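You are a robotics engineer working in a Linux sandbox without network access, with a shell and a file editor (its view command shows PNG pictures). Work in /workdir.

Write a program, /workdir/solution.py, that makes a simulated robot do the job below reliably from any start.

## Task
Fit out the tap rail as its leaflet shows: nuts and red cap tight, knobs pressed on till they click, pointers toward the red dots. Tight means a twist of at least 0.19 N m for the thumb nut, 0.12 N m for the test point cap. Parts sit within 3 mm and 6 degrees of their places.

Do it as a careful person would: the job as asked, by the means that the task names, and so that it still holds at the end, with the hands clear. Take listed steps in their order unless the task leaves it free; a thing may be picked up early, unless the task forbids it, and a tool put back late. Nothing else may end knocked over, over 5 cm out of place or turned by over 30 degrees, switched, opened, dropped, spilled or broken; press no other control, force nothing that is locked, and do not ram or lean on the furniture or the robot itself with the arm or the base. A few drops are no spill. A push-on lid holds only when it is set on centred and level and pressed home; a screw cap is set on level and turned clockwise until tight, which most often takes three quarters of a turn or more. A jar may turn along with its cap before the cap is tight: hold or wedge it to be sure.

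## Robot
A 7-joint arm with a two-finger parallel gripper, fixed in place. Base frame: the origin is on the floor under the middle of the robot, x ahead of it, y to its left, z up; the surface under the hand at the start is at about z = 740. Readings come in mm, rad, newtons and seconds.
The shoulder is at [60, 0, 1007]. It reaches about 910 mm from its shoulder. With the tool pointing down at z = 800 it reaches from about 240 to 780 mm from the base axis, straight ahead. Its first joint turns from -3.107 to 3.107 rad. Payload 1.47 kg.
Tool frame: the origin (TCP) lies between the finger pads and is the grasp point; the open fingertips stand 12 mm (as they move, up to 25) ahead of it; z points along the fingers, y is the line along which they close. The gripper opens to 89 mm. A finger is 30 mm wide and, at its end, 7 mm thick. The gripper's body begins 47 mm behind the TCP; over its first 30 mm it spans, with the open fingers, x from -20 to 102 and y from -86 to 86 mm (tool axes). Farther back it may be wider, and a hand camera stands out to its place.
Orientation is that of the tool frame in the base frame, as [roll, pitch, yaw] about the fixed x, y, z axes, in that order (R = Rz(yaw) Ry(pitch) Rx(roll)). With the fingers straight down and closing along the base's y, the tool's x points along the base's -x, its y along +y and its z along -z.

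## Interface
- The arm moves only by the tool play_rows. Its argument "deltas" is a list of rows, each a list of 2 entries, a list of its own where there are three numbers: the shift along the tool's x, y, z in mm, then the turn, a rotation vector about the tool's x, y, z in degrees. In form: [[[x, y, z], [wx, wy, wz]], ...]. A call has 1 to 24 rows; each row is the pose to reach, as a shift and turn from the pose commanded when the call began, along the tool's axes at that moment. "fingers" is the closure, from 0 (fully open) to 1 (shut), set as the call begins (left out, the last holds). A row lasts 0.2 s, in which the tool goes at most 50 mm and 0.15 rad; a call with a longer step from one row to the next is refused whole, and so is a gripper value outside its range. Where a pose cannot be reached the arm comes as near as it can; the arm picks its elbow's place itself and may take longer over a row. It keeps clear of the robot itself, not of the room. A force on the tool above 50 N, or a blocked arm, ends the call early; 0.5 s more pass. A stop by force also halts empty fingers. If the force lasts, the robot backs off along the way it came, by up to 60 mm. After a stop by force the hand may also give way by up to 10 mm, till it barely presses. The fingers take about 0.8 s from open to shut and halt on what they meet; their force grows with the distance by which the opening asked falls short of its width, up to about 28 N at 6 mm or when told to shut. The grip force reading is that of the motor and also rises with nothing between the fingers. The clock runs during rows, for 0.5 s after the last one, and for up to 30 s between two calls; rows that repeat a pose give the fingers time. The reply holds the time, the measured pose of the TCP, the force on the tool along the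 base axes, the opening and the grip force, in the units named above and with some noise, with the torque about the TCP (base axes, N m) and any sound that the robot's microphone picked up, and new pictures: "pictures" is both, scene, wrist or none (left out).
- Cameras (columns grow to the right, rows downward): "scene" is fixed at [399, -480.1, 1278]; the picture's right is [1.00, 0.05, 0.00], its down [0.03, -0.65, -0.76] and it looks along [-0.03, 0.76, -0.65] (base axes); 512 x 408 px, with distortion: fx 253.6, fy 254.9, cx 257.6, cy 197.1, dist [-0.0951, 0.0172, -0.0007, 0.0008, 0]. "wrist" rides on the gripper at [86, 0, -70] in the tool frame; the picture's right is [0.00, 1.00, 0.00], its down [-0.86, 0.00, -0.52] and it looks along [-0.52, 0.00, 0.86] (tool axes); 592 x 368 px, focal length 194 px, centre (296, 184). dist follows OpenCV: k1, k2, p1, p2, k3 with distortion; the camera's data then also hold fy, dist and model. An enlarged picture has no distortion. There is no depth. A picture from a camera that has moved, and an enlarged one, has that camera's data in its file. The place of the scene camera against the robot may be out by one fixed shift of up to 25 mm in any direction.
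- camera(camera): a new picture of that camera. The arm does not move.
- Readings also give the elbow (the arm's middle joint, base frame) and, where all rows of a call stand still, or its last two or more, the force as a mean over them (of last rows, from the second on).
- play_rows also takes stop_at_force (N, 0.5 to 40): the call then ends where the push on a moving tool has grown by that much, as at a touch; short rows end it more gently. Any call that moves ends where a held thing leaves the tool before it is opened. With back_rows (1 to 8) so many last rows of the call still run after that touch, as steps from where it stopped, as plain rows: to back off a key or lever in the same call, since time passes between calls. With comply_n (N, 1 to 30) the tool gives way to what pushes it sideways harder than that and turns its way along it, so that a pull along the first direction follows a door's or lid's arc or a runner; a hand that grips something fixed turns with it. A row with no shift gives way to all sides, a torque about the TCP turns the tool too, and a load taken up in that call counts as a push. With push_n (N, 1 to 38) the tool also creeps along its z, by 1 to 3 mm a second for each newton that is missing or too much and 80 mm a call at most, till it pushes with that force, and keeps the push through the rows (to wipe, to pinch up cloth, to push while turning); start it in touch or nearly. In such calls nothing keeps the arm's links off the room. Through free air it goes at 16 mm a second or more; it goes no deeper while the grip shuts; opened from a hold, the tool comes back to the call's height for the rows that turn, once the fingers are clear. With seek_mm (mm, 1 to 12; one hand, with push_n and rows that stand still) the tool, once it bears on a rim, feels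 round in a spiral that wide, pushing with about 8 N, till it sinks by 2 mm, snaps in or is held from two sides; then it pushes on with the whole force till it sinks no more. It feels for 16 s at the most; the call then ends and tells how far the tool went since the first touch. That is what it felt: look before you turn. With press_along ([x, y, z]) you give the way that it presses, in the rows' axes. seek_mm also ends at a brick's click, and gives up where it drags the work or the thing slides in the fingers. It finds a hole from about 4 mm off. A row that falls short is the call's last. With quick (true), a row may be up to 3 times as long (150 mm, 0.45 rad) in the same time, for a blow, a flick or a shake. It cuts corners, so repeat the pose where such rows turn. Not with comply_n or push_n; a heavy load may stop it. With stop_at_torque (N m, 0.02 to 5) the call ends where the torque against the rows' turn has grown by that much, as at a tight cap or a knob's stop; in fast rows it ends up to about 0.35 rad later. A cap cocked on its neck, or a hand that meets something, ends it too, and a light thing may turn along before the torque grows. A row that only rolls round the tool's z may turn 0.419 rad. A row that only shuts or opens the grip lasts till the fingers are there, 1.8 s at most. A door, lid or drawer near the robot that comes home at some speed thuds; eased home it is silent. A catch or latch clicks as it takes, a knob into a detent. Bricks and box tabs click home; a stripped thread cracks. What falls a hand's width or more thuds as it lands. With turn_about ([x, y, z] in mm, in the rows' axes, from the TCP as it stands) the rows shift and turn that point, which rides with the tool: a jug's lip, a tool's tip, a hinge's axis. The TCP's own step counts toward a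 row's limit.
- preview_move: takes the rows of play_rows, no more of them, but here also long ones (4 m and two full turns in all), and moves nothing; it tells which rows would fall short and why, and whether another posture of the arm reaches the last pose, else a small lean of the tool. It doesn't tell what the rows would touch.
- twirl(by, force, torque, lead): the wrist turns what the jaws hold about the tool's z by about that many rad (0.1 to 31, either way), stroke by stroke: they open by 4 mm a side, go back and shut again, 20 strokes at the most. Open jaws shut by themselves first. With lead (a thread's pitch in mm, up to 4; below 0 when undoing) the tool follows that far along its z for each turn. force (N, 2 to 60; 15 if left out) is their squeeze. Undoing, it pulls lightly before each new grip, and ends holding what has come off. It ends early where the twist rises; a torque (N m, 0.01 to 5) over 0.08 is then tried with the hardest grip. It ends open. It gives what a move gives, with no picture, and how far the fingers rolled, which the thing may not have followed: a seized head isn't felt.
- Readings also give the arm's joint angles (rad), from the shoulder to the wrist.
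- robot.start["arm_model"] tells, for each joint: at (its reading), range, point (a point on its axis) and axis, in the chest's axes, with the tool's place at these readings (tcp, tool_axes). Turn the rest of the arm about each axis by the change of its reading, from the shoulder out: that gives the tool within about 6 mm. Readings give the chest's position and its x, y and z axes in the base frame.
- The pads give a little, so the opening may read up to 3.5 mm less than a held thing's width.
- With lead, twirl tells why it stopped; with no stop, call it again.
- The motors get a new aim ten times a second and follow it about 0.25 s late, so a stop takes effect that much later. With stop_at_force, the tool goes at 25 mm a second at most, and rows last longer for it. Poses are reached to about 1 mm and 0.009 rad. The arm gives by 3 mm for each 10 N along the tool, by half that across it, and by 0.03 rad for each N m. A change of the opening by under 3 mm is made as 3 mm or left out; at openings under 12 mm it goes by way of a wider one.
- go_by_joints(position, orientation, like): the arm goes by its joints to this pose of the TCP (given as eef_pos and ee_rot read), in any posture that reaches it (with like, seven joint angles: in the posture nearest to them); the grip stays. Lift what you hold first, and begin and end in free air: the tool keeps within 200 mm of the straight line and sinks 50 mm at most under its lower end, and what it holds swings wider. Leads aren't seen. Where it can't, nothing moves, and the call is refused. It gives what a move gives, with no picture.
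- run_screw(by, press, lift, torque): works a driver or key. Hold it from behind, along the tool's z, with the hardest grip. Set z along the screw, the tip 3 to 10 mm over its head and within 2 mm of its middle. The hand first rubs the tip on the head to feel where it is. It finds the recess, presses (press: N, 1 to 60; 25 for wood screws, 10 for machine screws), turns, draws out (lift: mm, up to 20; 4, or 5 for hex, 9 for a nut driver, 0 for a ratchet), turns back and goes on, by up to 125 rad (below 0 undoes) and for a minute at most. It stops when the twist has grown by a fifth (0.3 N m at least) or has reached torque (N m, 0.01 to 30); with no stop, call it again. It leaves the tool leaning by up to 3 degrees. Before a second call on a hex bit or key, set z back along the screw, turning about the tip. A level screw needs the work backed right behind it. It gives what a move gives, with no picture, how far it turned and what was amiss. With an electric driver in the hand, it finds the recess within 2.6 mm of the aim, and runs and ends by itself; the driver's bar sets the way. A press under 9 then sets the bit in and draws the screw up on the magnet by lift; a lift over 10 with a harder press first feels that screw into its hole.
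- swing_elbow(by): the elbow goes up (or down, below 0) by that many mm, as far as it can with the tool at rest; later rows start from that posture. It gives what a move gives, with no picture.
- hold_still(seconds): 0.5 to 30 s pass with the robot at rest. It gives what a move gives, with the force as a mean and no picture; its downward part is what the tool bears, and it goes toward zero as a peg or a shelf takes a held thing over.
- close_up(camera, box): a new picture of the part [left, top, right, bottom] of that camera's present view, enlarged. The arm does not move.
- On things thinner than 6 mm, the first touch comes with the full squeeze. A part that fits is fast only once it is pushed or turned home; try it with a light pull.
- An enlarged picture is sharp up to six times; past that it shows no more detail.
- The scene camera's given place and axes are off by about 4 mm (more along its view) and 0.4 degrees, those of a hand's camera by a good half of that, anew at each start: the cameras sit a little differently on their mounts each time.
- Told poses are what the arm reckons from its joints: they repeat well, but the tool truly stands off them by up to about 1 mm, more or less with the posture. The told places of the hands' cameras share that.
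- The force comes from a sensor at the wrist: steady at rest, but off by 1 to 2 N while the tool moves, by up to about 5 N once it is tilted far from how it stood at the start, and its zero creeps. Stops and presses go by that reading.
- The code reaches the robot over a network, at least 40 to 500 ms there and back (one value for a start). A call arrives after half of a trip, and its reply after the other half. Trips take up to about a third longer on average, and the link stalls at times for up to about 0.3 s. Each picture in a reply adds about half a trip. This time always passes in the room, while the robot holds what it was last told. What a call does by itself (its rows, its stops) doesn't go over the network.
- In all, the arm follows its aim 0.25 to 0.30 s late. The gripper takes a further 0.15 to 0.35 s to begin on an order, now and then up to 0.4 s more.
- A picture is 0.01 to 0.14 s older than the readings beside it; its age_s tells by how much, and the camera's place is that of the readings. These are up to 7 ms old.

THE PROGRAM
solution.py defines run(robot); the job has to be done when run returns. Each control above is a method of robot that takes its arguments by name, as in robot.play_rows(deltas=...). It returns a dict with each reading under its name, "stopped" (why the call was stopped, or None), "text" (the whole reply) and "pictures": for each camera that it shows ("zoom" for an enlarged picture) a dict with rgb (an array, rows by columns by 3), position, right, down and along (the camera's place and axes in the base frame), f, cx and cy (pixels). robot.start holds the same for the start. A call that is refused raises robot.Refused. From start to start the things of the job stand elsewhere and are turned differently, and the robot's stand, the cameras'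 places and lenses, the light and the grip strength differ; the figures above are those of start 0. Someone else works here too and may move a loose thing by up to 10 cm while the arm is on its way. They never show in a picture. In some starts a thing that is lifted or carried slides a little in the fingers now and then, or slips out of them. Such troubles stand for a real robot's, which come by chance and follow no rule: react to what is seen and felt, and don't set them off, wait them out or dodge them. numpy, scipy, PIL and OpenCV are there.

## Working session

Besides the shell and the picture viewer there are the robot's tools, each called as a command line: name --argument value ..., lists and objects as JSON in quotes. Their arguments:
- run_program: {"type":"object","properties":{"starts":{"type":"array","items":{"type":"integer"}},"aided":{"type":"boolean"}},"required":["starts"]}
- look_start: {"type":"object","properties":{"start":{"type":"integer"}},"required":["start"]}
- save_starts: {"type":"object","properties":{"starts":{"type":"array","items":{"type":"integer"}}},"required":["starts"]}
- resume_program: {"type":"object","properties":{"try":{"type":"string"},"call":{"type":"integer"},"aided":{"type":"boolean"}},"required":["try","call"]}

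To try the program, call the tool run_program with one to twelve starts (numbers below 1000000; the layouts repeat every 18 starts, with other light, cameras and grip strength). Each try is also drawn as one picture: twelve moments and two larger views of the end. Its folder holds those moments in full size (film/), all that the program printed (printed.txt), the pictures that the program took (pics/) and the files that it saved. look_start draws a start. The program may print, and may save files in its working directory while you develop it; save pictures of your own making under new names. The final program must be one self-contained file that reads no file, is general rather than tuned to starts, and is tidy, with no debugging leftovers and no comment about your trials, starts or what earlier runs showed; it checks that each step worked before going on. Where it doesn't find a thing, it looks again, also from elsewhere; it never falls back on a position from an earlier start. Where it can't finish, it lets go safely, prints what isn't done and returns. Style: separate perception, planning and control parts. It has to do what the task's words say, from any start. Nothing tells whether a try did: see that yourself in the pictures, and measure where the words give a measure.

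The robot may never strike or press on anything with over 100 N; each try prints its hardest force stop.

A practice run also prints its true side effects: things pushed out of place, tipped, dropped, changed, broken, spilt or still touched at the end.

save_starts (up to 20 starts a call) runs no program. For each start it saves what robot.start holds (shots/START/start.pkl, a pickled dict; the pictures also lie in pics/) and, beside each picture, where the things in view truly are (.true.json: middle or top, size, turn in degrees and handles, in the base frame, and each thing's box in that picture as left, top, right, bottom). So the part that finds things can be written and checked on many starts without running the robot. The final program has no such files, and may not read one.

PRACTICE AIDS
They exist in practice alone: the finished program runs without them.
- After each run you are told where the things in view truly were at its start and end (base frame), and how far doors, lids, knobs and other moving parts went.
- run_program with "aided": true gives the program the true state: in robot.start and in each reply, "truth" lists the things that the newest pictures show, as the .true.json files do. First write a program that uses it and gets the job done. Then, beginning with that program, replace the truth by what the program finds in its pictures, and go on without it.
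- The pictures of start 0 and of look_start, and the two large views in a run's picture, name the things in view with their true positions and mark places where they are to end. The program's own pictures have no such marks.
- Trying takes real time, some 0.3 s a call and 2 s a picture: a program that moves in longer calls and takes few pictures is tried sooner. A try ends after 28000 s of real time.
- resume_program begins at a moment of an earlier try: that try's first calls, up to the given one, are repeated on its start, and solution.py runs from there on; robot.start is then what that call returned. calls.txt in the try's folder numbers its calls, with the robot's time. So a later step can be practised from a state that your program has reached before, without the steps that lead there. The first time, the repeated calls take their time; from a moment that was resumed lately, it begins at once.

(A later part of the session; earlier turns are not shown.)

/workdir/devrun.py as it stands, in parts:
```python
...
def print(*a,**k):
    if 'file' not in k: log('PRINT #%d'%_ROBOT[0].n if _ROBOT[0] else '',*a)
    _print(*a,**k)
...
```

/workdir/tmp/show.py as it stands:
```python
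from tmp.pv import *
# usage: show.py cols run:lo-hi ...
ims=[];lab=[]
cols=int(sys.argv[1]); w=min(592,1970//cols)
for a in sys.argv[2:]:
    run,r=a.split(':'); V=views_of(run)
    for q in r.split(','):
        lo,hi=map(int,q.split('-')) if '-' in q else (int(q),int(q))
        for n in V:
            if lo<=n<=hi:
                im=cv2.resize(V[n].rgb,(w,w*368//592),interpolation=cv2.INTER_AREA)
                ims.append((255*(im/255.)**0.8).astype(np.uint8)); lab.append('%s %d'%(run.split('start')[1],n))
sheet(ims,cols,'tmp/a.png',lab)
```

run_program --starts '[43,44,48,49,50,51,52,53,56,58,59,60]'

```text
start 43: the program ran to its end; ended at 1828 s after 853 calls; force stops 0; side effects: none; picture: runs/042_start43/film.png
truly, at the start (base frame, mm): tap seal middle [527.0, 218.0, 744.0], turned -36.0 degrees; gas tap middle [437.0, 68.0, 776.0], turned -128.0 degrees; spark switch middle [725.0, -121.0, 746.0], turned -91.0 degrees; bezel middle [627.0, -283.0, 744.0], turned -90.0 degrees; tap seal middle [465.0, 149.0, 744.0], turned 62.0 degrees; gas tap middle [452.0, 288.0, 776.0], turned 19.0 degrees; spark switch middle [759.0, -186.0, 746.0], turned 89.0 degrees; bezel middle [630.0, -210.0, 744.0], turned 162.0 degrees; tap seal middle [680.0, -108.0, 744.0], turned -20.0 degrees; gas tap middle [695.0, 280.0, 776.0], turned 115.0 degrees; spark switch middle [561.0, -280.0, 746.0], turned -64.0 degrees; bezel middle [500.0, -147.0, 744.0], turned -6.0 degrees; control panel middle [718.0, 55.0, 745.0], turned -88.0 degrees; control knob middle [528.0, -46.0, 753.0], turned -40.0 degrees; control knob middle [696.0, -190.0, 753.0], turned -58.0 degrees; control knob middle [743.0, -257.0, 753.0], turned -135.0 degrees
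truly, at the end (base frame, mm): gas tap middle [607.0, 15.0, 818.0], turned -89.0 degrees; bezel middle [594.0, 15.0, 826.0], turned 0.0 degrees; gas tap middle [608.0, 85.0, 818.0], turned -90.0 degrees; bezel middle [594.0, -55.0, 826.0], turned -119.0 degrees; gas tap middle [607.0, -55.0, 818.0], turned -90.0 degrees; bezel middle [594.0, 85.0, 826.0], turned 64.0 degrees; control panel middle [593.0, 10.0, 816.0], turned -90.0 degrees; control knob middle [594.0, 85.0, 847.0], turned -90.0 degrees; control knob middle [593.0, 15.0, 847.0], turned -87.0 degrees; control knob middle [593.0, -55.0, 847.0], turned -90.0 degrees; thumb nut middle [593.0, -107.0, 829.0], turned 142.0 degrees; thumb nut middle [593.0, 127.0, 829.0], turned -169.0 degrees; test point cap middle [593.0, -163.0, 790.0], turned 1.0 degrees; tap rail leaflet middle [893.0, 129.0, 873.0], turned -91.0 degrees; tin leaflet middle [892.0, -360.0, 873.0], turned -90.0 degrees; orange t-shirt middle [651.0, -456.0, 773.0], its own corners (two of the hem, then the upper outer ends) [[570.0, -463.0, 741.0], [642.0, -450.0, 741.0], [696.0, -557.0, 741.0], [594.0, -380.0, 741.0]], the middle of its top edge [736.0, -478.0, 743.0], 21% lying open
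tap at x = 70 on the rail: the arm did not arrive: stopped in row 8: the held thing left the tool; the commanded pose is now the measured one
tap at x = 70 on the rail: the arm did not arrive: stopped in row 2: the held thing left the tool; the commanded pose is now the measured one
The tap rail is fitted out.

start 44: the program ran to its end; ended at 1649 s after 768 calls; force stops 0; side effects: none; picture: runs/042_start44/film.png
truly, at the start (base frame, mm): tap seal middle [410.0, 372.0, 744.0], turned -142.0 degrees; gas tap middle [510.0, -9.0, 776.0], turned 153.0 degrees; spark switch middle [707.0, -63.0, 746.0], turned -176.0 degrees; bezel middle [510.0, 201.0, 744.0], turned -49.0 degrees; tap seal middle [404.0, 37.0, 744.0], turned -97.0 degrees; gas tap middle [613.0, 322.0, 776.0], turned -66.0 degrees; spark switch middle [751.0, -127.0, 746.0], turned 54.0 degrees; bezel middle [514.0, -76.0, 744.0], turned -86.0 degrees; tap seal middle [441.0, 309.0, 744.0], turned -81.0 degrees; gas tap middle [391.0, 209.0, 776.0], turned -77.0 degrees; spark switch middle [467.0, -222.0, 746.0], turned 95.0 degrees; bezel middle [509.0, -151.0, 744.0], turned -86.0 degrees; control panel middle [713.0, 115.0, 745.0], turned -88.0 degrees; control knob middle [560.0, -211.0, 753.0], turned -93.0 degrees; control knob middle [649.0, -233.0, 753.0], turned -126.0 degrees; control knob middle [758.0, -230.0, 753.0], turned 73.0 degrees
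truly, at the end (base frame, mm): gas tap middle [607.0, 65.0, 818.0], turned -91.0 degrees; bezel middle [594.0, 65.0, 826.0], turned -60.0 degrees; gas tap middle [608.0, -5.0, 818.0], turned -91.0 degrees; bezel middle [594.0, 136.0, 826.0], turned 104.0 degrees; gas tap middle [607.0, 135.0, 818.0], turned -90.0 degrees; bezel middle [594.0, -5.0, 826.0], turned -65.0 degrees; control panel middle [594.0, 61.0, 816.0], turned -90.0 degrees; control knob middle [593.0, 65.0, 847.0], turned -90.0 degrees; control knob middle [593.0, 135.0, 847.0], turned -90.0 degrees; control knob middle [594.0, -5.0, 847.0], turned -87.0 degrees; thumb nut middle [593.0, -57.0, 829.0], turned 114.0 degrees; thumb nut middle [593.0, 177.0, 829.0], turned -41.0 degrees; test point cap middle [593.0, -113.0, 790.0], turned 120.0 degrees; tap rail leaflet middle [892.0, 110.0, 873.0], turned -90.0 degrees; tin leaflet middle [892.0, -310.0, 873.0], turned -90.0 degrees; orange t-shirt middle [651.0, -406.0, 773.0], its own corners (two of the hem, then the upper outer ends) [[570.0, -413.0, 741.0], [642.0, -400.0, 741.0], [696.0, -507.0, 741.0], [594.0, -330.0, 741.0]], the middle of its top edge [736.0, -428.0, 743.0], 21% lying open
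seal at x = 0 on the rail: it is not in its place
The tap rail is fitted out.

start 48: the program ran to its end; ended at 1973 s after 858 calls; force stops 0; side effects: none; picture: runs/042_start48/film.png
truly, at the start (base frame, mm): tap seal middle [176.0, -446.0, 744.0], turned -65.0 degrees; gas tap middle [175.0, -346.0, 776.0], turned 40.0 degrees; spark switch middle [-29.0, -407.0, 746.0], turned 57.0 degrees; bezel middle [-180.0, -664.0, 744.0], turned 113.0 degrees; tap seal middle [215.0, -421.0, 744.0], turned -158.0 degrees; gas tap middle [131.0, -483.0, 776.0], turned -173.0 degrees; spark switch middle [-194.0, -443.0, 746.0], turned -104.0 degrees; bezel middle [98.0, -391.0, 744.0], turned 1.0 degrees; tap seal middle [146.0, -612.0, 744.0], turned -118.0 degrees; gas tap middle [249.0, -575.0, 776.0], turned 119.0 degrees; spark switch middle [-75.0, -470.0, 746.0], turned 164.0 degrees; bezel middle [16.0, -321.0, 744.0], turned -139.0 degrees; control panel middle [39.0, -678.0, 745.0], turned -178.0 degrees; control knob middle [-295.0, -439.0, 753.0], turned -32.0 degrees; control knob middle [-296.0, -618.0, 753.0], turned -70.0 degrees; control knob middle [-256.0, -514.0, 753.0], turned 161.0 degrees
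truly, at the end (base frame, mm): gas tap middle [85.0, -557.0, 818.0], turned 179.0 degrees; bezel middle [85.0, -544.0, 826.0], turned -174.0 degrees; gas tap middle [15.0, -557.0, 818.0], turned 179.0 degrees; bezel middle [-55.0, -543.0, 826.0], turned -9.0 degrees; gas tap middle [-55.0, -557.0, 818.0], turned 180.0 degrees; bezel middle [15.0, -544.0, 826.0], turned -129.0 degrees; control panel middle [10.0, -544.0, 816.0], turned -180.0 degrees; control knob middle [85.0, -543.0, 847.0], turned -180.0 degrees; control knob middle [-55.0, -543.0, 847.0], turned -180.0 degrees; control knob middle [15.0, -543.0, 847.0], turned -180.0 degrees; thumb nut middle [127.0, -543.0, 829.0], turned 179.0 degrees; thumb nut middle [-107.0, -543.0, 829.0], turned 159.0 degrees; test point cap middle [-163.0, -543.0, 790.0], turned 149.0 degrees; tap rail leaflet middle [87.0, -839.0, 873.0], turned -179.0 degrees; tin leaflet middle [-360.0, -842.0, 873.0], turned 180.0 degrees; orange t-shirt middle [-456.0, -601.0, 773.0], its own corners (two of the hem, then the upper outer ends) [[-463.0, -520.0, 741.0], [-451.0, -592.0, 741.0], [-557.0, -646.0, 741.0], [-381.0, -544.0, 741.0]], the middle of its top edge [-479.0, -686.0, 743.0], 21% lying open
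seal at x = 70 on the rail: the seal has moved in the fingers
knob at x = 70 on the rail: the arm did not arrive: stopped in row 11: the held thing left the tool; the commanded pose is now the measured one
The tap rail is fitted out.

start 49: the program ran to its end; ended at 1552 s after 688 calls; force stops 0; side effects: none; picture: runs/042_start49/film.png
truly, at the start (base frame, mm): tap seal middle [653.0, 293.0, 744.0], turned 1.0 degrees; gas tap middle [506.0, 353.0, 776.0], turned -53.0 degrees; spark switch middle [752.0, -36.0, 746.0], turned -146.0 degrees; bezel middle [369.0, 304.0, 744.0], turned -17.0 degrees; tap seal middle [637.0, 331.0, 744.0], turned 44.0 degrees; gas tap middle [416.0, 392.0, 776.0], turned -152.0 degrees; spark switch middle [734.0, -200.0, 746.0], turned -77.0 degrees; bezel middle [469.0, 11.0, 744.0], turned 29.0 degrees; tap seal middle [420.0, 276.0, 744.0], turned -130.0 degrees; gas tap middle [354.0, 221.0, 776.0], turned 77.0 degrees; spark switch middle [679.0, -116.0, 746.0], turned 21.0 degrees; bezel middle [491.0, -188.0, 744.0], turned -113.0 degrees; control panel middle [729.0, 156.0, 745.0], turned -96.0 degrees; control knob middle [468.0, -76.0, 753.0], turned -37.0 degrees; control knob middle [601.0, -175.0, 753.0], turned 16.0 degrees; control knob middle [687.0, -52.0, 753.0], turned -113.0 degrees
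truly, at the end (base frame, mm): gas tap middle [607.0, 116.0, 818.0], turned -89.0 degrees; bezel middle [593.0, 115.0, 826.0], turned -47.0 degrees; gas tap middle [608.0, 45.0, 818.0], turned -90.0 degrees; bezel middle [594.0, 45.0, 826.0], turned 18.0 degrees; gas tap middle [607.0, 185.0, 818.0], turned -89.0 degrees; bezel middle [593.0, 185.0, 826.0], turned -153.0 degrees; control panel middle [594.0, 110.0, 816.0], turned -90.0 degrees; control knob middle [593.0, 185.0, 847.0], turned -90.0 degrees; control knob middle [594.0, 45.0, 847.0], turned -91.0 degrees; control knob middle [593.0, 115.0, 847.0], turned -90.0 degrees; thumb nut middle [593.0, 227.0, 829.0], turned -27.0 degrees; thumb nut middle [593.0, -7.0, 829.0], turned 27.0 degrees; test point cap middle [593.0, -63.0, 790.0], turned 0.0 degrees; tap rail leaflet middle [892.0, 160.0, 873.0], turned -90.0 degrees; tin leaflet middle [892.0, -260.0, 873.0], turned -90.0 degrees; orange t-shirt middle [651.0, -356.0, 773.0], its own corners (two of the hem, then the upper outer ends) [[570.0, -363.0, 741.0], [642.0, -350.0, 741.0], [696.0, -457.0, 741.0], [594.0, -280.0, 741.0]], the middle of its top edge [736.0, -378.0, 743.0], 21% lying open
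The tap rail is fitted out.

start 50: the program ran to its end; ended at 2022 s after 878 calls; force stops 0; side effects: none; picture: runs/042_start50/film.png
truly, at the start (base frame, mm): tap seal middle [582.0, 278.0, 744.0], turned 85.0 degrees; gas tap middle [455.0, 159.0, 776.0], turned 68.0 degrees; spark switch middle [556.0, -164.0, 746.0], turned 85.0 degrees; bezel middle [495.0, 40.0, 744.0], turned 88.0 degrees; tap seal middle [573.0, 43.0, 744.0], turned -43.0 degrees; gas tap middle [732.0, 258.0, 776.0], turned -113.0 degrees; spark switch middle [733.0, -189.0, 746.0], turned 88.0 degrees; bezel middle [549.0, -79.0, 744.0], turned -36.0 degrees; tap seal middle [365.0, 96.0, 744.0], turned -32.0 degrees; gas tap middle [663.0, 217.0, 776.0], turned -30.0 degrees; spark switch middle [571.0, -224.0, 746.0], turned 151.0 degrees; bezel middle [653.0, -232.0, 744.0], turned 76.0 degrees; control panel middle [790.0, 53.0, 745.0], turned -89.0 degrees; control knob middle [790.0, -147.0, 753.0], turned -19.0 degrees; control knob middle [538.0, -296.0, 753.0], turned -156.0 degrees; control knob middle [780.0, -259.0, 753.0], turned -31.0 degrees
truly, at the end (base frame, mm): gas tap middle [657.0, 15.0, 818.0], turned -91.0 degrees; bezel middle [644.0, -55.0, 826.0], turned 81.0 degrees; gas tap middle [658.0, -55.0, 818.0], turned -89.0 degrees; bezel middle [644.0, 15.0, 826.0], turned 135.0 degrees; gas tap middle [657.0, 85.0, 818.0], turned -90.0 degrees; bezel middle [644.0, 85.0, 826.0], turned -174.0 degrees; control panel middle [643.0, 9.0, 816.0], turned -90.0 degrees; control knob middle [643.0, 15.0, 847.0], turned -91.0 degrees; control knob middle [643.0, 85.0, 847.0], turned -90.0 degrees; control knob middle [644.0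, -55.0, 847.0], turned -90.0 degrees; thumb nut middle [643.0, 127.0, 829.0], turned -26.0 degrees; thumb nut middle [643.0, -107.0, 829.0], turned -6.0 degrees; test point cap middle [643.0, -163.0, 790.0], turned -87.0 degrees; tap rail leaflet middle [942.0, 60.0, 873.0], turned -90.0 degrees; tin leaflet middle [942.0, -360.0, 873.0], turned -90.0 degrees; orange t-shirt middle [701.0, -456.0, 773.0], its own corners (two of the hem, then the upper outer ends) [[620.0, -463.0, 741.0], [692.0, -451.0, 741.0], [746.0, -557.0, 741.0], [644.0, -381.0, 741.0]], the middle of its top edge [786.0, -479.0, 743.0], 21% lying open
red cap at x = 178 on the rail: the red cap is not between the fingers
tap at x = 70 on the rail: the arm did not arrive: stopped in row 1: the held thing left the tool; the commanded pose is now the measured one
thumb nut at x = -112 on the rail: the thumb nut has moved in the fingers
bezel at x = 0 on the rail: the arm did not arrive: stopped in row 6: the held thing left the tool; the commanded pose is now the measured one
The tap rail is fitted out.

start 51: the program ran to its end; ended at 42 s after 12 calls; force stops 0; side effects: none; picture: runs/042_start51/film.png
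truly, at the start (base frame, mm): tap seal middle [491.0, 282.0, 744.0], turned 79.0 degrees; gas tap middle [514.0, 176.0, 776.0], turned 86.0 degrees; spark switch middle [721.0, 5.0, 746.0], turned -14.0 degrees; bezel middle [459.0, 62.0, 744.0], turned -94.0 degrees; tap seal middle [399.0, 302.0, 744.0], turned 23.0 degrees; gas tap middle [675.0, 391.0, 776.0], turned -46.0 degrees; spark switch middle [756.0, -74.0, 746.0], turned -100.0 degrees; bezel middle [526.0, 53.0, 744.0], turned 131.0 degrees; tap seal middle [519.0, 129.0, 744.0], turned 39.0 degrees; gas tap middle [487.0, 377.0, 776.0], turned -48.0 degrees; spark switch middle [506.0, -141.0, 746.0], turned -90.0 degrees; bezel middle [475.0, -27.0, 744.0], turned 55.0 degrees; control panel middle [705.0, 191.0, 745.0], turned -93.0 degrees; control knob middle [615.0, -143.0, 753.0], turned -10.0 degrees; control knob middle [666.0, -58.0, 753.0], turned -159.0 degrees; control knob middle [730.0, -138.0, 753.0], turned 126.0 degrees
truly, at the end (base frame, mm): tap seal middle [491.0, 282.0, 744.0], turned 79.0 degrees; gas tap middle [514.0, 176.0, 776.0], turned 86.0 degrees; spark switch middle [721.0, 5.0, 746.0], turned -14.0 degrees; bezel middle [459.0, 62.0, 744.0], turned -94.0 degrees; tap seal middle [399.0, 302.0, 744.0], turned 23.0 degrees; gas tap middle [675.0, 391.0, 776.0], turned -46.0 degrees; spark switch middle [756.0, -74.0, 746.0], turned -100.0 degrees; bezel middle [526.0, 53.0, 744.0], turned 131.0 degrees; gas tap middle [487.0, 377.0, 776.0], turned -48.0 degrees; spark switch middle [506.0, -141.0, 746.0], turned -90.0 degrees; bezel middle [475.0, -27.0, 744.0], turned 55.0 degrees; control panel middle [705.0, 191.0, 745.0], turned -93.0 degrees; control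 knob middle [615.0, -143.0, 753.0], turned -10.0 degrees; control knob middle [666.0, -58.0, 753.0], turned -159.0 degrees; control knob middle [730.0, -138.0, 753.0], turned 126.0 degrees; thumb nut middle [426.0, 198.0, 747.0], turned 113.0 degrees
Stopped: the rail was not found.
Not done: red cap at x = 178 on the rail; seal at x = -70 on the rail; seal at x = 0 on the rail; seal at x = 70 on the rail; tap at x = -70 on the rail; tap at x = 0 on the rail; tap at x = 70 on the rail; spark switch at x = -70 on the rail; spark switch at x = 0 on the rail; spark switch at x = 70 on the rail; control panel at x = 0 on the rail; thumb nut at x = -112 on the rail; thumb nut at x = 122 on the rail; bezel at x = -70 on the rail; bezel at x = 0 on the rail; bezel at x = 70 on the rail; knob at x = -70 on the rail; knob at x = 0 on the rail; knob at x = 70 on the rail

start 52: the program ran to its end; ended at 1533 s after 725 calls; force stops 0; side effects: none; picture: runs/042_start52/film.png
truly, at the start (base frame, mm): tap seal middle [339.0, -416.0, 744.0], turned 38.0 degrees; gas tap middle [191.0, -295.0, 776.0], turned 31.0 degrees; spark switch middle [-22.0, -678.0, 746.0], turned -166.0 degrees; bezel middle [91.0, -461.0, 744.0], turned -168.0 degrees; tap seal middle [311.0, -606.0, 744.0], turned -77.0 degrees; gas tap middle [312.0, -550.0, 776.0], turned -23.0 degrees; spark switch middle [50.0, -404.0, 746.0], turned -179.0 degrees; bezel middle [-26.0, -448.0, 744.0], turned 131.0 degrees; tap seal middle [148.0, -469.0, 744.0], turned -127.0 degrees; gas tap middle [229.0, -417.0, 776.0], turned 106.0 degrees; spark switch middle [-143.0, -443.0, 746.0], turned -146.0 degrees; bezel middle [-173.0, -509.0, 744.0], turned -86.0 degrees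; control panel middle [168.0, -682.0, 745.0], turned -174.0 degrees; control knob middle [-87.0, -698.0, 753.0], turned -84.0 degrees; control knob middle [-175.0, -576.0, 753.0], turned 25.0 degrees; control knob middle [-170.0, -657.0, 753.0], turned -52.0 degrees
truly, at the end (base frame, mm): gas tap middle [115.0, -557.0, 818.0], turned -180.0 degrees; bezel middle [185.0, -544.0, 826.0], turned 93.0 degrees; gas tap middle [45.0, -557.0, 818.0], turned 180.0 degrees; bezel middle [115.0, -544.0, 826.0], turned 160.0 degrees; gas tap middle [185.0, -557.0, 818.0], turned 179.0 degrees; bezel middle [45.0, -544.0, 826.0], turned -42.0 degrees; control panel middle [110.0, -543.0, 816.0], turned 180.0 degrees; control knob middle [45.0, -543.0, 847.0], turned 180.0 degrees; control knob middle [185.0, -543.0, 847.0], turned 178.0 degrees; control knob middle [115.0, -543.0, 847.0], turned 180.0 degrees; thumb nut middle [-7.0, -543.0, 829.0], turned 137.0 degrees; thumb nut middle [227.0, -543.0, 829.0], turned -25.0 degrees; test point cap middle [-63.0, -543.0, 790.0], turned -5.0 degrees; tap rail leaflet middle [199.0, -842.0, 873.0], turned -178.0 degrees; tin leaflet middle [-260.0, -842.0, 873.0], turned 180.0 degrees; orange t-shirt middle [-356.0, -601.0, 773.0], its own corners (two of the hem, then the upper outer ends) [[-363.0, -520.0, 741.0], [-351.0, -592.0, 741.0], [-457.0, -646.0, 741.0], [-281.0, -544.0, 741.0]], the middle of its top edge [-379.0, -686.0, 743.0], 21% lying open
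thumb nut at x = -112 on the rail: the thumb nut is not between the fingers
The tap rail is fitted out.

start 53: the program ran to its end; ended at 2035 s after 986 calls; force stops 0; side effects: none; picture: runs/042_start53/film.png
truly, at the start (base frame, mm): tap seal middle [695.0, 341.0, 744.0], turned 97.0 degrees; gas tap middle [520.0, 67.0, 776.0], turned 142.0 degrees; spark switch middle [553.0, 148.0, 746.0], turned -105.0 degrees; bezel middle [575.0, -94.0, 744.0], turned -6.0 degrees; gas tap middle [502.0, 252.0, 776.0], turned -164.0 degrees; spark switch middle [790.0, -124.0, 746.0], turned -138.0 degrees; bezel middle [522.0, -20.0, 744.0], turned 116.0 degrees; tap seal middle [555.0, 274.0, 744.0], turned -28.0 degrees; gas tap middle [789.0, 346.0, 776.0], turned 120.0 degrees; spark switch middle [532.0, -173.0, 746.0], turned -2.0 degrees; bezel middle [515.0, -103.0, 744.0], turned 82.0 degrees; control panel middle [758.0, 172.0, 745.0], turned -91.0 degrees; control knob middle [623.0, -159.0, 753.0], turned 92.0 degrees; control knob middle [724.0, -97.0, 753.0], turned 70.0 degrees; control knob middle [691.0, -155.0, 753.0], turned -80.0 degrees; thumb nut middle [556.0, 319.0, 747.0], turned 8.0 degrees
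truly, at the end (base frame, mm): gas tap middle [657.0, 186.0, 818.0], turned -89.0 degrees; bezel middle [644.0, 115.0, 826.0], turned 14.0 degrees; gas tap middle [657.0, 115.0, 818.0], turned -90.0 degrees; bezel middle [643.0, 186.0, 826.0], turned -175.0 degrees; gas tap middle [658.0, 45.0, 818.0], turned -89.0 degrees; bezel middle [644.0, 45.0, 826.0], turned 93.0 degrees; control panel middle [643.0, 111.0, 816.0], turned -90.0 degrees; control knob middle [643.0, 115.0, 847.0], turned -90.0 degrees; control knob middle [644.0, 45.0, 847.0], turned -90.0 degrees; control knob middle [643.0, 185.0, 847.0], turned -88.0 degrees; thumb nut middle [643.0, 227.0, 829.0], turned 68.0 degrees; thumb nut middle [643.0, -7.0, 829.0], turned -47.0 degrees; test point cap middle [643.0, -63.0, 790.0], turned -85.0 degrees; tap rail leaflet middle [946.0, 179.0, 873.0], turned -89.0 degrees; tin leaflet middle [942.0, -260.0, 873.0], turned -90.0 degrees; orange t-shirt middle [701.0, -356.0, 773.0], its own corners (two of the hem, then the upper outer ends) [[620.0, -363.0, 741.0], [692.0, -350.0, 741.0], [746.0, -457.0, 741.0], [644.0, -280.0, 741.0]], the middle of its top edge [786.0, -378.0, 743.0], 21% lying open
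thumb nut at x = 122 on the rail: the arm did not arrive: stopped in row 4: the held thing left the tool; the commanded pose is now the measured one
knob at x = 0 on the rail: it does not point to its dot
knob at x = 70 on the rail: it does not point to its dot
The tap rail is fitted out.

start 56: the program ran to its end; ended at 1639 s after 814 calls; force stops 0; side effects: none; picture: runs/042_start56/film.png
truly, at the start (base frame, mm): tap seal middle [300.0, -460.0, 744.0], turned 41.0 degrees; gas tap middle [401.0, -563.0, 776.0], turned 103.0 degrees; spark switch middle [172.0, -480.0, 746.0], turned -139.0 degrees; bezel middle [312.0, -398.0, 744.0], turned -104.0 degrees; tap seal middle [384.0, -333.0, 744.0], turned 32.0 degrees; gas tap middle [167.0, -346.0, 776.0], turned -49.0 degrees; spark switch middle [-47.0, -695.0, 746.0], turned 143.0 degrees; bezel middle [60.0, -420.0, 744.0], turned 165.0 degrees; tap seal middle [434.0, -635.0, 744.0], turned 168.0 degrees; gas tap middle [486.0, -396.0, 776.0], turned -40.0 degrees; spark switch middle [-126.0, -684.0, 746.0], turned 168.0 degrees; bezel middle [135.0, -417.0, 744.0], turned 84.0 degrees; control panel middle [202.0, -664.0, 745.0], turned 179.0 degrees; control knob middle [-116.0, -623.0, 753.0], turned -33.0 degrees; control knob middle [-147.0, -516.0, 753.0], turned 45.0 degrees; control knob middle [-35.0, -483.0, 753.0], turned 84.0 degrees
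truly, at the end (base frame, mm): gas tap middle [95.0, -558.0, 818.0], turned -180.0 degrees; bezel middle [165.0, -544.0, 826.0], turned -124.0 degrees; gas tap middle [165.0, -557.0, 818.0], turned 180.0 degrees; bezel middle [95.0, -544.0, 826.0], turned 155.0 degrees; gas tap middle [235.0, -557.0, 818.0], turned 180.0 degrees; bezel middle [235.0, -544.0, 826.0], turned 125.0 degrees; control panel middle [160.0, -543.0, 816.0], turned 180.0 degrees; control knob middle [95.0, -544.0, 847.0], turned -180.0 degrees; control knob middle [165.0, -543.0, 847.0], turned 179.0 degrees; control knob middle [235.0, -544.0, 847.0], turned -180.0 degrees; thumb nut middle [43.0, -543.0, 829.0], turned -140.0 degrees; thumb nut middle [277.0, -543.0, 829.0], turned -9.0 degrees; test point cap middle [-13.0, -543.0, 790.0], turned 158.0 degrees; tap rail leaflet middle [213.0, -828.0, 873.0], turned -179.0 degrees; tin leaflet middle [-210.0, -842.0, 873.0], turned 180.0 degrees; orange t-shirt middle [-306.0, -601.0, 773.0], its own corners (two of the hem, then the upper outer ends) [[-313.0, -520.0, 741.0], [-301.0, -592.0, 741.0], [-407.0, -646.0, 741.0], [-231.0, -544.0, 741.0]], the middle of its top edge [-329.0, -686.0, 743.0], 21% lying open
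seal at x = 0 on the rail: it is not in its place
seal at x = 70 on the rail: the arm did not arrive: stopped in row 7: the held thing left the tool; the commanded pose is now the measured one
thumb nut at x = 122 on the rail: the thumb nut has moved in the fingers
The tap rail is fitted out.

start 58: the program ran to its end; ended at 3899 s after 1884 calls; force stops 0; side effects: none; picture: runs/042_start58/film.png
truly, at the start (base frame, mm): tap seal middle [153.0, -454.0, 744.0], turned -87.0 degrees; gas tap middle [415.0, -393.0, 776.0], turned -67.0 degrees; spark switch middle [-12.0, -657.0, 746.0], turned 156.0 degrees; bezel middle [40.0, -405.0, 744.0], turned 127.0 degrees; tap seal middle [438.0, -733.0, 744.0], turned -61.0 degrees; gas tap middle [236.0, -484.0, 776.0], turned 39.0 degrees; spark switch middle [-66.0, -695.0, 746.0], turned 154.0 degrees; bezel middle [-23.0, -464.0, 744.0], turned 180.0 degrees; tap seal middle [372.0, -581.0, 744.0], turned -50.0 degrees; gas tap middle [276.0, -378.0, 776.0], turned 19.0 degrees; spark switch middle [-182.0, -413.0, 746.0], turned -168.0 degrees; bezel middle [-85.0, -427.0, 744.0], turned -175.0 degrees; control panel middle [188.0, -660.0, 745.0], turned 173.0 degrees; control knob middle [120.0, -398.0, 753.0], turned -41.0 degrees; control knob middle [-154.0, -526.0, 753.0], turned -50.0 degrees; control knob middle [-170.0, -681.0, 753.0], turned -161.0 degrees
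truly, at the end (base frame, mm): tap seal middle [185.0, -543.0, 778.0], turned -54.0 degrees; gas tap middle [415.0, -393.0, 776.0], turned -67.0 degrees; spark switch middle [-12.0, -657.0, 746.0], turned 156.0 degrees; bezel middle [40.0, -405.0, 744.0], turned 127.0 degrees; tap seal middle [437.0, -740.0, 744.0], turned -64.0 degrees; gas tap middle [236.0, -484.0, 776.0], turned 39.0 degrees; spark switch middle [-66.0, -695.0, 746.0], turned 154.0 degrees; bezel middle [-23.0, -464.0, 744.0], turned 180.0 degrees; tap seal middle [115.0, -544.0, 778.0], turned -27.0 degrees; gas tap middle [276.0, -378.0, 776.0], turned 19.0 degrees; spark switch middle [-182.0, -413.0, 746.0], turned -168.0 degrees; bezel middle [-85.0, -427.0, 744.0], turned -175.0 degrees; control panel middle [188.0, -660.0, 745.0], turned 173.0 degrees; control knob middle [120.0, -398.0, 753.0], turned -41.0 degrees; control knob middle [-154.0, -526.0, 753.0], turned -50.0 degrees; control knob middle [-170.0, -681.0, 753.0], turned -161.0 degrees
seal at x = 70 on the rail: no seal could be picked up
seal at x = 70 on the rail: no seal could be picked up
seal at x = 70 on the rail: no seal could be picked up
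seal at x = 70 on the rail: no seal could be picked up
seal at x = 70 on the rail: no seal could be picked up
seal at x = 70 on the rail: no seal could be picked up
seal at x = 70 on the rail: no seal could be picked up
seal at x = 70 on the rail: no seal could be picked up
Stopped: the seal at x = 70 on the rail could not be fitted.
Not done: seal at x = 70 on the rail; tap at x = -70 on the rail; tap at x = 0 on the rail; tap at x = 70 on the rail; spark switch at x = -70 on the rail; spark switch at x = 0 on the rail; spark switch at x = 70 on the rail; control panel at x = 0 on the rail; thumb nut at x = -112 on the rail; thumb nut at x = 122 on the rail; bezel at x = -70 on the rail; bezel at x = 0 on the rail; bezel at x = 70 on the rail; knob at x = -70 on the rail; knob at x = 0 on the rail; knob at x = 70 on the rail

start 59: the program ran to its end; ended at 1889 s after 916 calls; force stops 0; side effects: none; picture: runs/042_start59/film.png
truly, at the start (base frame, mm): tap seal middle [59.0, -481.0, 744.0], turned 90.0 degrees; gas tap middle [323.0, -501.0, 776.0], turned 120.0 degrees; spark switch middle [23.0, -695.0, 746.0], turned 89.0 degrees; bezel middle [148.0, -351.0, 744.0], turned -12.0 degrees; tap seal middle [172.0, -409.0, 744.0], turned 169.0 degrees; gas tap middle [409.0, -524.0, 776.0], turned -50.0 degrees; spark switch middle [9.0, -632.0, 746.0], turned 104.0 degrees; bezel middle [268.0, -416.0, 744.0], turned 127.0 degrees; tap seal middle [420.0, -654.0, 744.0], turned 64.0 degrees; gas tap middle [358.0, -439.0, 776.0], turned -83.0 degrees; spark switch middle [-132.0, -469.0, 746.0], turned 51.0 degrees; bezel middle [-102.0, -605.0, 744.0], turned -71.0 degrees; control panel middle [189.0, -682.0, 745.0],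 turned 180.0 degrees; control knob middle [-51.0, -460.0, 753.0], turned -102.0 degrees; control knob middle [-42.0, -707.0, 753.0], turned 113.0 degrees; control knob middle [108.0, -414.0, 753.0], turned -23.0 degrees
truly, at the end (base frame, mm): gas tap middle [235.0, -557.0, 818.0], turned -180.0 degrees; bezel middle [235.0, -544.0, 826.0], turned 32.0 degrees; gas tap middle [95.0, -558.0, 818.0], turned 179.0 degrees; bezel middle [95.0, -544.0, 826.0], turned 101.0 degrees; gas tap middle [165.0, -558.0, 818.0], turned 180.0 degrees; bezel middle [165.0, -544.0, 826.0], turned -52.0 degrees; control panel middle [160.0, -544.0, 816.0], turned -180.0 degrees; control knob middle [235.0, -543.0, 847.0], turned -180.0 degrees; control knob middle [95.0, -544.0, 847.0], turned 180.0 degrees; control knob middle [165.0, -544.0, 847.0], turned 176.0 degrees; thumb nut middle [43.0, -543.0, 829.0], turned 133.0 degrees; thumb nut middle [277.0, -543.0, 829.0], turned -116.0 degrees; test point cap middle [-13.0, -543.0, 790.0], turned -104.0 degrees; tap rail leaflet middle [289.0, -845.0, 873.0], turned -180.0 degrees; tin leaflet middle [-210.0, -842.0, 873.0], turned 180.0 degrees; orange t-shirt middle [-306.0, -601.0, 773.0], its own corners (two of the hem, then the upper outer ends) [[-313.0, -520.0, 741.0], [-301.0, -592.0, 741.0], [-407.0, -646.0, 741.0], [-231.0, -544.0, 741.0]], the middle of its top edge [-329.0, -686.0, 743.0], 21% lying open
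control panel at x = 0 on the rail: the control panel has moved in the fingers
thumb nut at x = 122 on the rail: the arm did not arrive: stopped in row 14: the held thing left the tool; the commanded pose is now the measured one
knob at x = 0 on the rail: it does not point to its dot
knob at x = 70 on the rail: it does not point to its dot
The tap rail is fitted out.

start 60: the program ran to its end; ended at 1277 s after 535 calls; force stops 0; side effects: none; picture: runs/042_start60/film.png
truly, at the start (base frame, mm): tap seal middle [461.0, 118.0, 744.0], turned -40.0 degrees; gas tap middle [669.0, 201.0, 776.0], turned 100.0 degrees; spark switch middle [731.0, -125.0, 746.0], turned 113.0 degrees; bezel middle [361.0, 108.0, 744.0], turned -119.0 degrees; tap seal middle [750.0, 237.0, 744.0], turned -174.0 degrees; gas tap middle [607.0, 271.0, 776.0], turned -163.0 degrees; spark switch middle [536.0, 22.0, 746.0], turned 10.0 degrees; bezel middle [470.0, 219.0, 744.0], turned 28.0 degrees; tap seal middle [570.0, -61.0, 744.0], turned 6.0 degrees; gas tap middle [590.0, 128.0, 776.0], turned 167.0 degrees; spark switch middle [544.0, -237.0, 746.0], turned 6.0 degrees; bezel middle [422.0, -5.0, 744.0], turned 103.0 degrees; control panel middle [763.0, 55.0, 745.0], turned -88.0 degrees; control knob middle [628.0, -218.0, 753.0], turned 118.0 degrees; control knob middle [792.0, -169.0, 753.0], turned -92.0 degrees; control knob middle [794.0, -262.0, 753.0], turned -127.0 degrees
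truly, at the end (base frame, mm): tap seal middle [643.0, 15.0, 778.0], turned -12.0 degrees; gas tap middle [669.0, 201.0, 776.0], turned 100.0 degrees; spark switch middle [731.0, -125.0, 746.0], turned 113.0 degrees; bezel middle [361.0, 108.0, 744.0], turned -119.0 degrees; tap seal middle [599.0, -28.0, 744.0], turned 51.0 degrees; gas tap middle [607.0, 271.0, 776.0], turned -163.0 degrees; spark switch middle [536.0, 22.0, 746.0], turned 10.0 degrees; bezel middle [470.0, 219.0, 744.0], turned 28.0 degrees; tap seal middle [643.0, 85.0, 778.0], turned 27.0 degrees; gas tap middle [590.0, 128.0, 776.0], turned 167.0 degrees; spark switch middle [544.0, -237.0, 746.0], turned 6.0 degrees; bezel middle [422.0, -5.0, 744.0], turned 103.0 degrees; control panel middle [763.0, 55.0, 745.0], turned -88.0 degrees; control knob middle [628.0, -218.0, 753.0], turned 118.0 degrees; control knob middle [792.0, -169.0, 753.0], turned -92.0 degrees; control knob middle [794.0, -262.0, 753.0], turned -127.0 degrees
seal at x = 70 on the rail: the seal has moved in the fingers
seal at x = 70 on the rail: a pose is out of reach
seal at x = 70 on the rail: no seal can be gripped
seal at x = 70 on the rail: no seal can be gripped
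seal at x = 70 on the rail: a pose is out of reach
seal at x = 70 on the rail: no seal can be gripped
seal at x = 70 on the rail: no seal can be gripped
seal at x = 70 on the rail: a pose is out of reach
Stopped: the seal at x = 70 on the rail could not be fitted.
Not done: seal at x = 70 on the rail; tap at x = -70 on the rail; tap at x = 0 on the rail; tap at x = 70 on the rail; spark switch at x = -70 on the rail; spark switch at x = 0 on the rail; spark switch at x = 70 on the rail; control panel at x = 0 on the rail; thumb nut at x = -112 on the rail; thumb nut at x = 122 on the rail; bezel at x = -70 on the rail; bezel at x = 0 on the rail; bezel at x = 70 on the rail; knob at x = -70 on the rail; knob at x = 0 on the rail; knob at x = 70 on the rail
```

```bash
cd /workdir; cat runs/042_start51/log.txt | cut -c1-150; echo; grep -n "SEAT 3" -A14 runs/042_start58/log.txt | cut -c1-250; echo; grep -n "SEAT 3" -A40 runs/042_start60/log.txt | cut -c1-200; cat src/24_rail.py
```

```text
   fit_rail 0.07 [591.29 470.01 737.13]
   fit_rail 0.06 [427.7  285.61 738.15]
   fit_rail 0.08 [220.07 601.13 738.62]
PRINT #12 Stopped: the rail was not found.
PRINT #12 Not done: red cap at x = 178 on the rail; seal at x = -70 on the rail; seal at x = 0 on the rail; seal at x = 70 on the rail; tap at x = -70

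36:SEAT 3 seal at x = 70 on the rail call 173 t 343.6 real 649 j [-1.4   0.42 -0.07  1.89  0.04  0.85 -0.79]
37-   next_move seal RELOCATE to [ 369.85 -477.87  741.57] tilt 0 -> 0 grip 18+14 lean 30 -> 30 clear 60.0 9.11
38-   look_at seal [ 437.6  -732.03] -> 0.68 [ 0.3  -0.18 -0.25] 0.0
39-   grasp gap 16.1 0.1 [-10.68   0.    30.55] foot z -0.38
40-   put_down #191
41-   next_move seal direct tilt 0 -> 0 grip 18+14 lean 0 -> 0 clear 28.84 20.86
42-   look_at seal [ 369.65 -477.79] -> GONE
43-   survey 0 knob 0.80 -154,-526; knob 0.73 -170,-681; knob 0.64 119,-398; control 0.87 192,-661; spark s 0.82 -182,-413; thumb n 0.81 197,-413; bezel 0.80 40,-405; thumb n 0.78 214,-295; bezel 0.76 -23,-464; bezel 0.76 -85,-427; spark s 0.69 -67,-
44-   next_move seal RELOCATE to [ 369.85 -477.87  741.57] tilt 0 -> 0 grip 18+14 lean 30 -> 30 clear 60.0 9.34
45-   look_at seal [ 437.61 -732.31] -> 0.68 [ 0.29 -0.62 -0.25] 0.0
46-   grasp gap 16.1 0.0 [-11.46   0.    30.55] foot z -0.77
47-   put_down #234
48-   next_move seal direct tilt 0 -> 0 grip 18+14 lean 0 -> 0 clear 28.55 20.45
49-   look_at seal [ 369.55 -477.91] -> GONE
50-   survey 0 knob 0.80 -155,-525; knob 0.76 -170,-681; knob 0.69 119,-398; control 0.87 192,-661; spark s 0.82 -182,-413; thumb n 0.82 197,-413; bezel 0.80 40,-405; thumb n 0.79 213,-295; bezel 0.76 -86,-427; bezel 0.76 -23,-464; spark s 0.70 -67,-

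37:SEAT 3 seal at x = 70 on the rail call 172 t 382.0 real 678 j [ 0.    0.53  0.03  1.71 -0.02  0.91 -0.83]
38-   next_move seal RELOCATE to [532.32 180.3  742.11] tilt 0 -> 0 grip 18+14 lean 14 -> 14 clear 17.63 44.78
39-   look_at seal [749.17 236.85] -> 0.75 [ 0.54  0.69 -0.15] 0.0
40-   grasp gap 15.2 2.1 [-9.41  0.   30.35] foot z -1.55
41-   put_down #190
42-   next_move seal direct tilt 0 -> 0 grip 18+14 lean 0 -> 0 clear 14.13 60.0
43-   look_at seal [532.02 180.94] -> 0.76 [ 0.37 -0.02  2.32] 0.0
44-   grasp gap 16.3 1.0 [-0.29  0.   28.9 ] foot z -1.61
45-   sight_held 0.11 [ 0.7  -0.37  0.01] -0.0 | free 0.12 [ 0.52 -0.49  0.65] [0.29 0.43 0.  ]
46-PRINT #209 seal at x = 70 on the rail: the seal has moved in the fingers
47-   holds_something False 15.9
48-   examine #229 seal [596.84 -30.81] -> 0.74 [595.05 -31.01 745.7 ] axis [-0. -0.  1.]
49-   sight_seated 0.12 [ 0.01 -0.02 -3.23] 0.0
50-   next_move seal RELOCATE to [547.42 -44.69 742.11] tilt 0 -> 0 grip 18+14 lean 46 -> 46 clear 2.54 60.0
51-   look_at seal [594.96 -30.66] -> 0.79 [1.46 0.44 0.34] -0.0
52-   grasp gap 15.9 0.1 [-13.     0.    30.72] foot z -0.3
53-   put_down #250
54-   examine #263 seal [547.68 -44.2 ] -> 0.04 [557.44 -43.33 750.43] axis [ 1.   -0.05  0.  ]
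55-   next_move seal direct tilt 0 -> 0 grip 18+14 lean 0 -> 0 clear 24.22 60.0
56-   look_at seal [547.68 -44.2 ] -> GONE
57-   examine #281 seal [597.67 -28.76] -> 0.74 [597.33 -28.7  745.65] axis [-0. -0.  1.]
58-   next_move seal RELOCATE to [547.42 -44.69 742.11] tilt 0 -> 0 grip 18+14 lean 46 -> 46 clear 2.22 60.0
59-PRINT #282 seal at x = 70 on the rail: a pose is out of reach
60-   sight_seated 0.13 [-0.04  0.01 -2.95] 0.0
61-   next_move none
62-PRINT #287 seal at x = 70 on the rail: no seal can be gripped
63-   sight_seated 0.13 [-0.09  0.05 -2.26] 0.0
64-   survey 0 knob 0.73 627,-219; knob 0.72 793,-262; knob 0.67 791,-168; control 0.88 762,60; bezel 0.83 469,218; bezel 0.82 421,-5; thumb n 0.81 564,-113; spark s 0.80 543,-236; spark s 0.80 534,23
65-   examine #322 seal [596.74 -28.49] -> 0.73 [597.25 -28.75 745.86] axis [-0. -0.  1.]
66-   next_move none
67-PRINT #322 seal at x = 70 on the rail: no seal can be gripped
68-   sight_seated 0.13 [-0.05  0.01 -2.58] 0.0
69-   survey 0 knob 0.75 793,-262; knob 0.72 627,-219; knob 0.67 791,-169; control 0.88 762,60; bezel 0.82 421,-5; bezel 0.82 469,218; thumb n 0.81 564,-113; spark s 0.79 534,23; bezel 0.79 361,108; s
70-   examine #358 seal [596.94 -28.36] -> 0.73 [597.34 -28.7  746.07] axis [-0. -0.  1.]
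71-   next_move seal RELOCATE to [547.42 -44.69 742.11] tilt 0 -> 0 grip 18+8 lean 46 -> 46 clear 1.56 60.0
72-   look_at seal [597.34 -28.7 ] -> 0.78 [ 0.99  0.81 -0.18] 0.0
73-   grasp gap 15.9 0.1 [-13.75   0.    31.03] foot z -1.06
74-   put_down #376
75-   examine #389 seal [547.24 -44.47] -> 0.03 [555.68 -58.74 749.97] axis [ 1.   -0.01 -0.01]
76-   next_move seal direct tilt 0 -> 0 grip 18+14 lean 0 -> 0 clear 24.35 60.0
77-   look_at seal [547.24 -44.47] -> GONE
class Plan:
    """A square grid of cells over the bench, in the axes of a pose."""

    def __init__(self, frame, xs, ys, cell):
        self.frame, self.cell = frame, cell
        x, y = np.meshgrid(np.arange(*xs, cell), np.arange(*ys, cell))
        self.points = frame.to_world(np.stack([x, y, np.zeros_like(x)], -1))

    @staticmethod
    def under(view, frame, cell):
        """The grid over the piece of bench that a view shows."""
        middle = frame.to_local(view.on_level(view.size / 2, frame.p[2]))
        corners = frame.to_local(view.on_level(view.size * np.array([(0, 0), (1, 0), (0, 1), (1, 1)]), frame.p[2]))
        low, high = np.maximum(corners.min(0), middle - 380), np.minimum(corners.max(0), middle + 380)
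        return Plan(frame, (low[0], high[0]), (low[1], high[1]), cell)

    def picture(self, view, height=0.0):
        """The view as it falls on the level at this height, and where it covers the grid."""
        points = self.points + UP * height
        pixels = view.project(points)
        covered = view.shows(pixels) & (view.camera.to_local(points)[..., 2] > 10)
        fine = self.cell * view.f / abs(view.camera.p[2] - points[0, 0, 2])
        smooth = cv2.GaussianBlur(view.rgb.astype(np.float32), (0, 0), max(0.6, 0.35 * fine))
        return sample(smooth, pixels), covered


def tints(rgb):
    """Log brightness, redness (red over green) and yellowness (green over blue)."""
    red, green, blue = np.moveaxis(np.log(rgb + 4.0), -1, 0)
    return (red + green + blue) / 3, red - green, green - blue


def guess_rails(view, bench_z, count):
    """Likely poses of the rail: long dark boards with bare wood on both sides."""
    plan = Plan(Pose([0, 0, bench_z]), (-950, 950), (-950, 950), 6.0)
    rgb, covered = plan.picture(view, 10)
    light, red, yellow = tints(rgb)
    wood = ((red > 0.18) & (red < 0.5) & (yellow > 0.3) & (yellow < 0.85) & covered).astype(np.float32)
    around = cv2.blur(light * wood, (41, 41)) / (cv2.blur(wood, (41, 41)) + 1e-3)
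    dark = np.clip((around - light) / 0.4, 0, 1) * covered
    u, v = np.meshgrid(*[np.arange(-36, 37) * plan.cell] * 2)
    found = []
    for yaw in np.arange(0, 180, 4) * DEG:
        along, across = u * np.cos(yaw) + v * np.sin(yaw), v * np.cos(yaw) - u * np.sin(yaw)

        def mean(image, inside):
            return cv2.filter2D(image.astype(np.float32), -1, (inside / inside.sum()).astype(np.float32))

        long = abs(along) < 190
        score = mean(dark, long & (abs(across) < 44)) - mean(dark, (abs(along) < 215) & (abs(across) < 70)) * 0.8
        for side in (-1, 1):
            score *= np.maximum(mean(wood * (1 - dark), long & (abs(side * across - 62) < 14)), 0) ** 0.5
        best = np.unravel_index(score.argmax(), score.shape)
        found.append((score[best], plan.points[best], yaw))
    guesses = []
    for score, middle, yaw in sorted(found, key=lambda f: -f[0]):
        if len(guesses) < count and all(np.linalg.norm(middle - g.p) > 80 for g in guesses):
            guesses.append(Pose.upright(middle, yaw))
    return guesses


def fit_rail(view, guess):
    """The rail's pose from a view from above, given a rough guess of its middle.  Returns (score, pose)."""
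    board_middle = np.append(BOARD.outline.mean(0), 0)
    poses = [Pose.upright(guess.p - turn(UP * yaw) @ board_middle, yaw)
             for flip in (0, np.pi) for yaw in guess.yaw + flip + np.arange(-8, 9, 2) * DEG]
    results = search([view], RAIL, poses, grid(heading(guess.yaw), heading(guess.yaw + np.pi / 2), 70, 4))
    if not results:
        return 0.0, guess
    fits = [refine([view], RAIL, pose, np.array([8, 8, 3, 0, 0, 0.1]), blur=4) for _, pose in results[:3]]
    return max(fits, key=lambda fit: fit[0])


def calibrate(views, rail):
    """Finds how the camera sits off its assumed place, from the nipples seen from several sides.

    Returns the camera's error, the rail's pose and the misfit that is left (mm).
    """
    sightings = []
    for view in views:
        across = view.camera.R
        results = search([view], RAIL, [rail], grid(across[:, 0], across[:, 1], 12, 1.0))
        if not results:
            continue
        _, seen = refine([view], RAIL, results[0][1], np.array([2, 2, 3, 0.005, 0.005, 0.01]), across, blur=4)
        for x in TAP_XS:
            tip = np.array([x, 0, 51.3])
            if view.shows(view.project(seen.to_world(tip)), 25):
                score, pose = refine([view], Shape(nipple(x), 0.6), seen, np.array([1, 1, 0, 0, 0, 0]), across)
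                if score > 0.35:
                    sightings.append((view, tip, view.project(pose.to_world(tip))))
    if len(sightings) < 8:
        return Pose(), rail, np.inf
    spread = np.array([2.5] * 3 + [0.005] * 3 + [10, 10, 10, 0.001, 0.001, 0.05])

    def unpack(values):
        v = values * spread
        return Pose(v[:3], turn(v[3:6])), Pose(rail.p + v[6:9], turn(v[9:]) @ rail.R)

    def misfits(values):
        error, pose = unpack(values)
        gaps = []
        for view, tip, pixel in sightings:
            local = (view.camera @ error).to_local(pose.to_world(tip))
            gaps.append(local[:2] - (pixel - view.centre) / view.f * local[2])
        return np.r_[np.ravel(gaps) / 0.2, values]

    best = least_squares(misfits, np.zeros(12), loss="soft_l1", f_scale=1.5)
    error, pose = unpack(best.x)
    return error, Pose.upright(pose.p, pose.yaw), 0.2 * np.percentile(abs(best.fun[:-12]), 75)
```

```bash
cd /workdir; ./py tmp/show.py 3 042_start51:1-12; python3 - <<'E'
import cv2,numpy as np,glob
a=cv2.imread('tmp/a.png'); s=cv2.imread(sorted(glob.glob('runs/042_start51/film/*.png'))[0]); print(glob.glob('runs/042_start51/pics/*')[:6])
b=np.zeros((400,a.shape[1],3),np.uint8); b[:,:640]=s
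cv2.imwrite('tmp/a.png',np.vstack([a,b]))
E
```

```text
['runs/042_start51/pics/004_zoom.png', 'runs/042_start51/pics/000_scene.png', 'runs/042_start51/pics/003_zoom.json', 'runs/042_start51/pics/015_zoom.json', 'runs/042_start51/pics/000_wrist.json', 'runs/042_start51/pics/000_scene.json']
```

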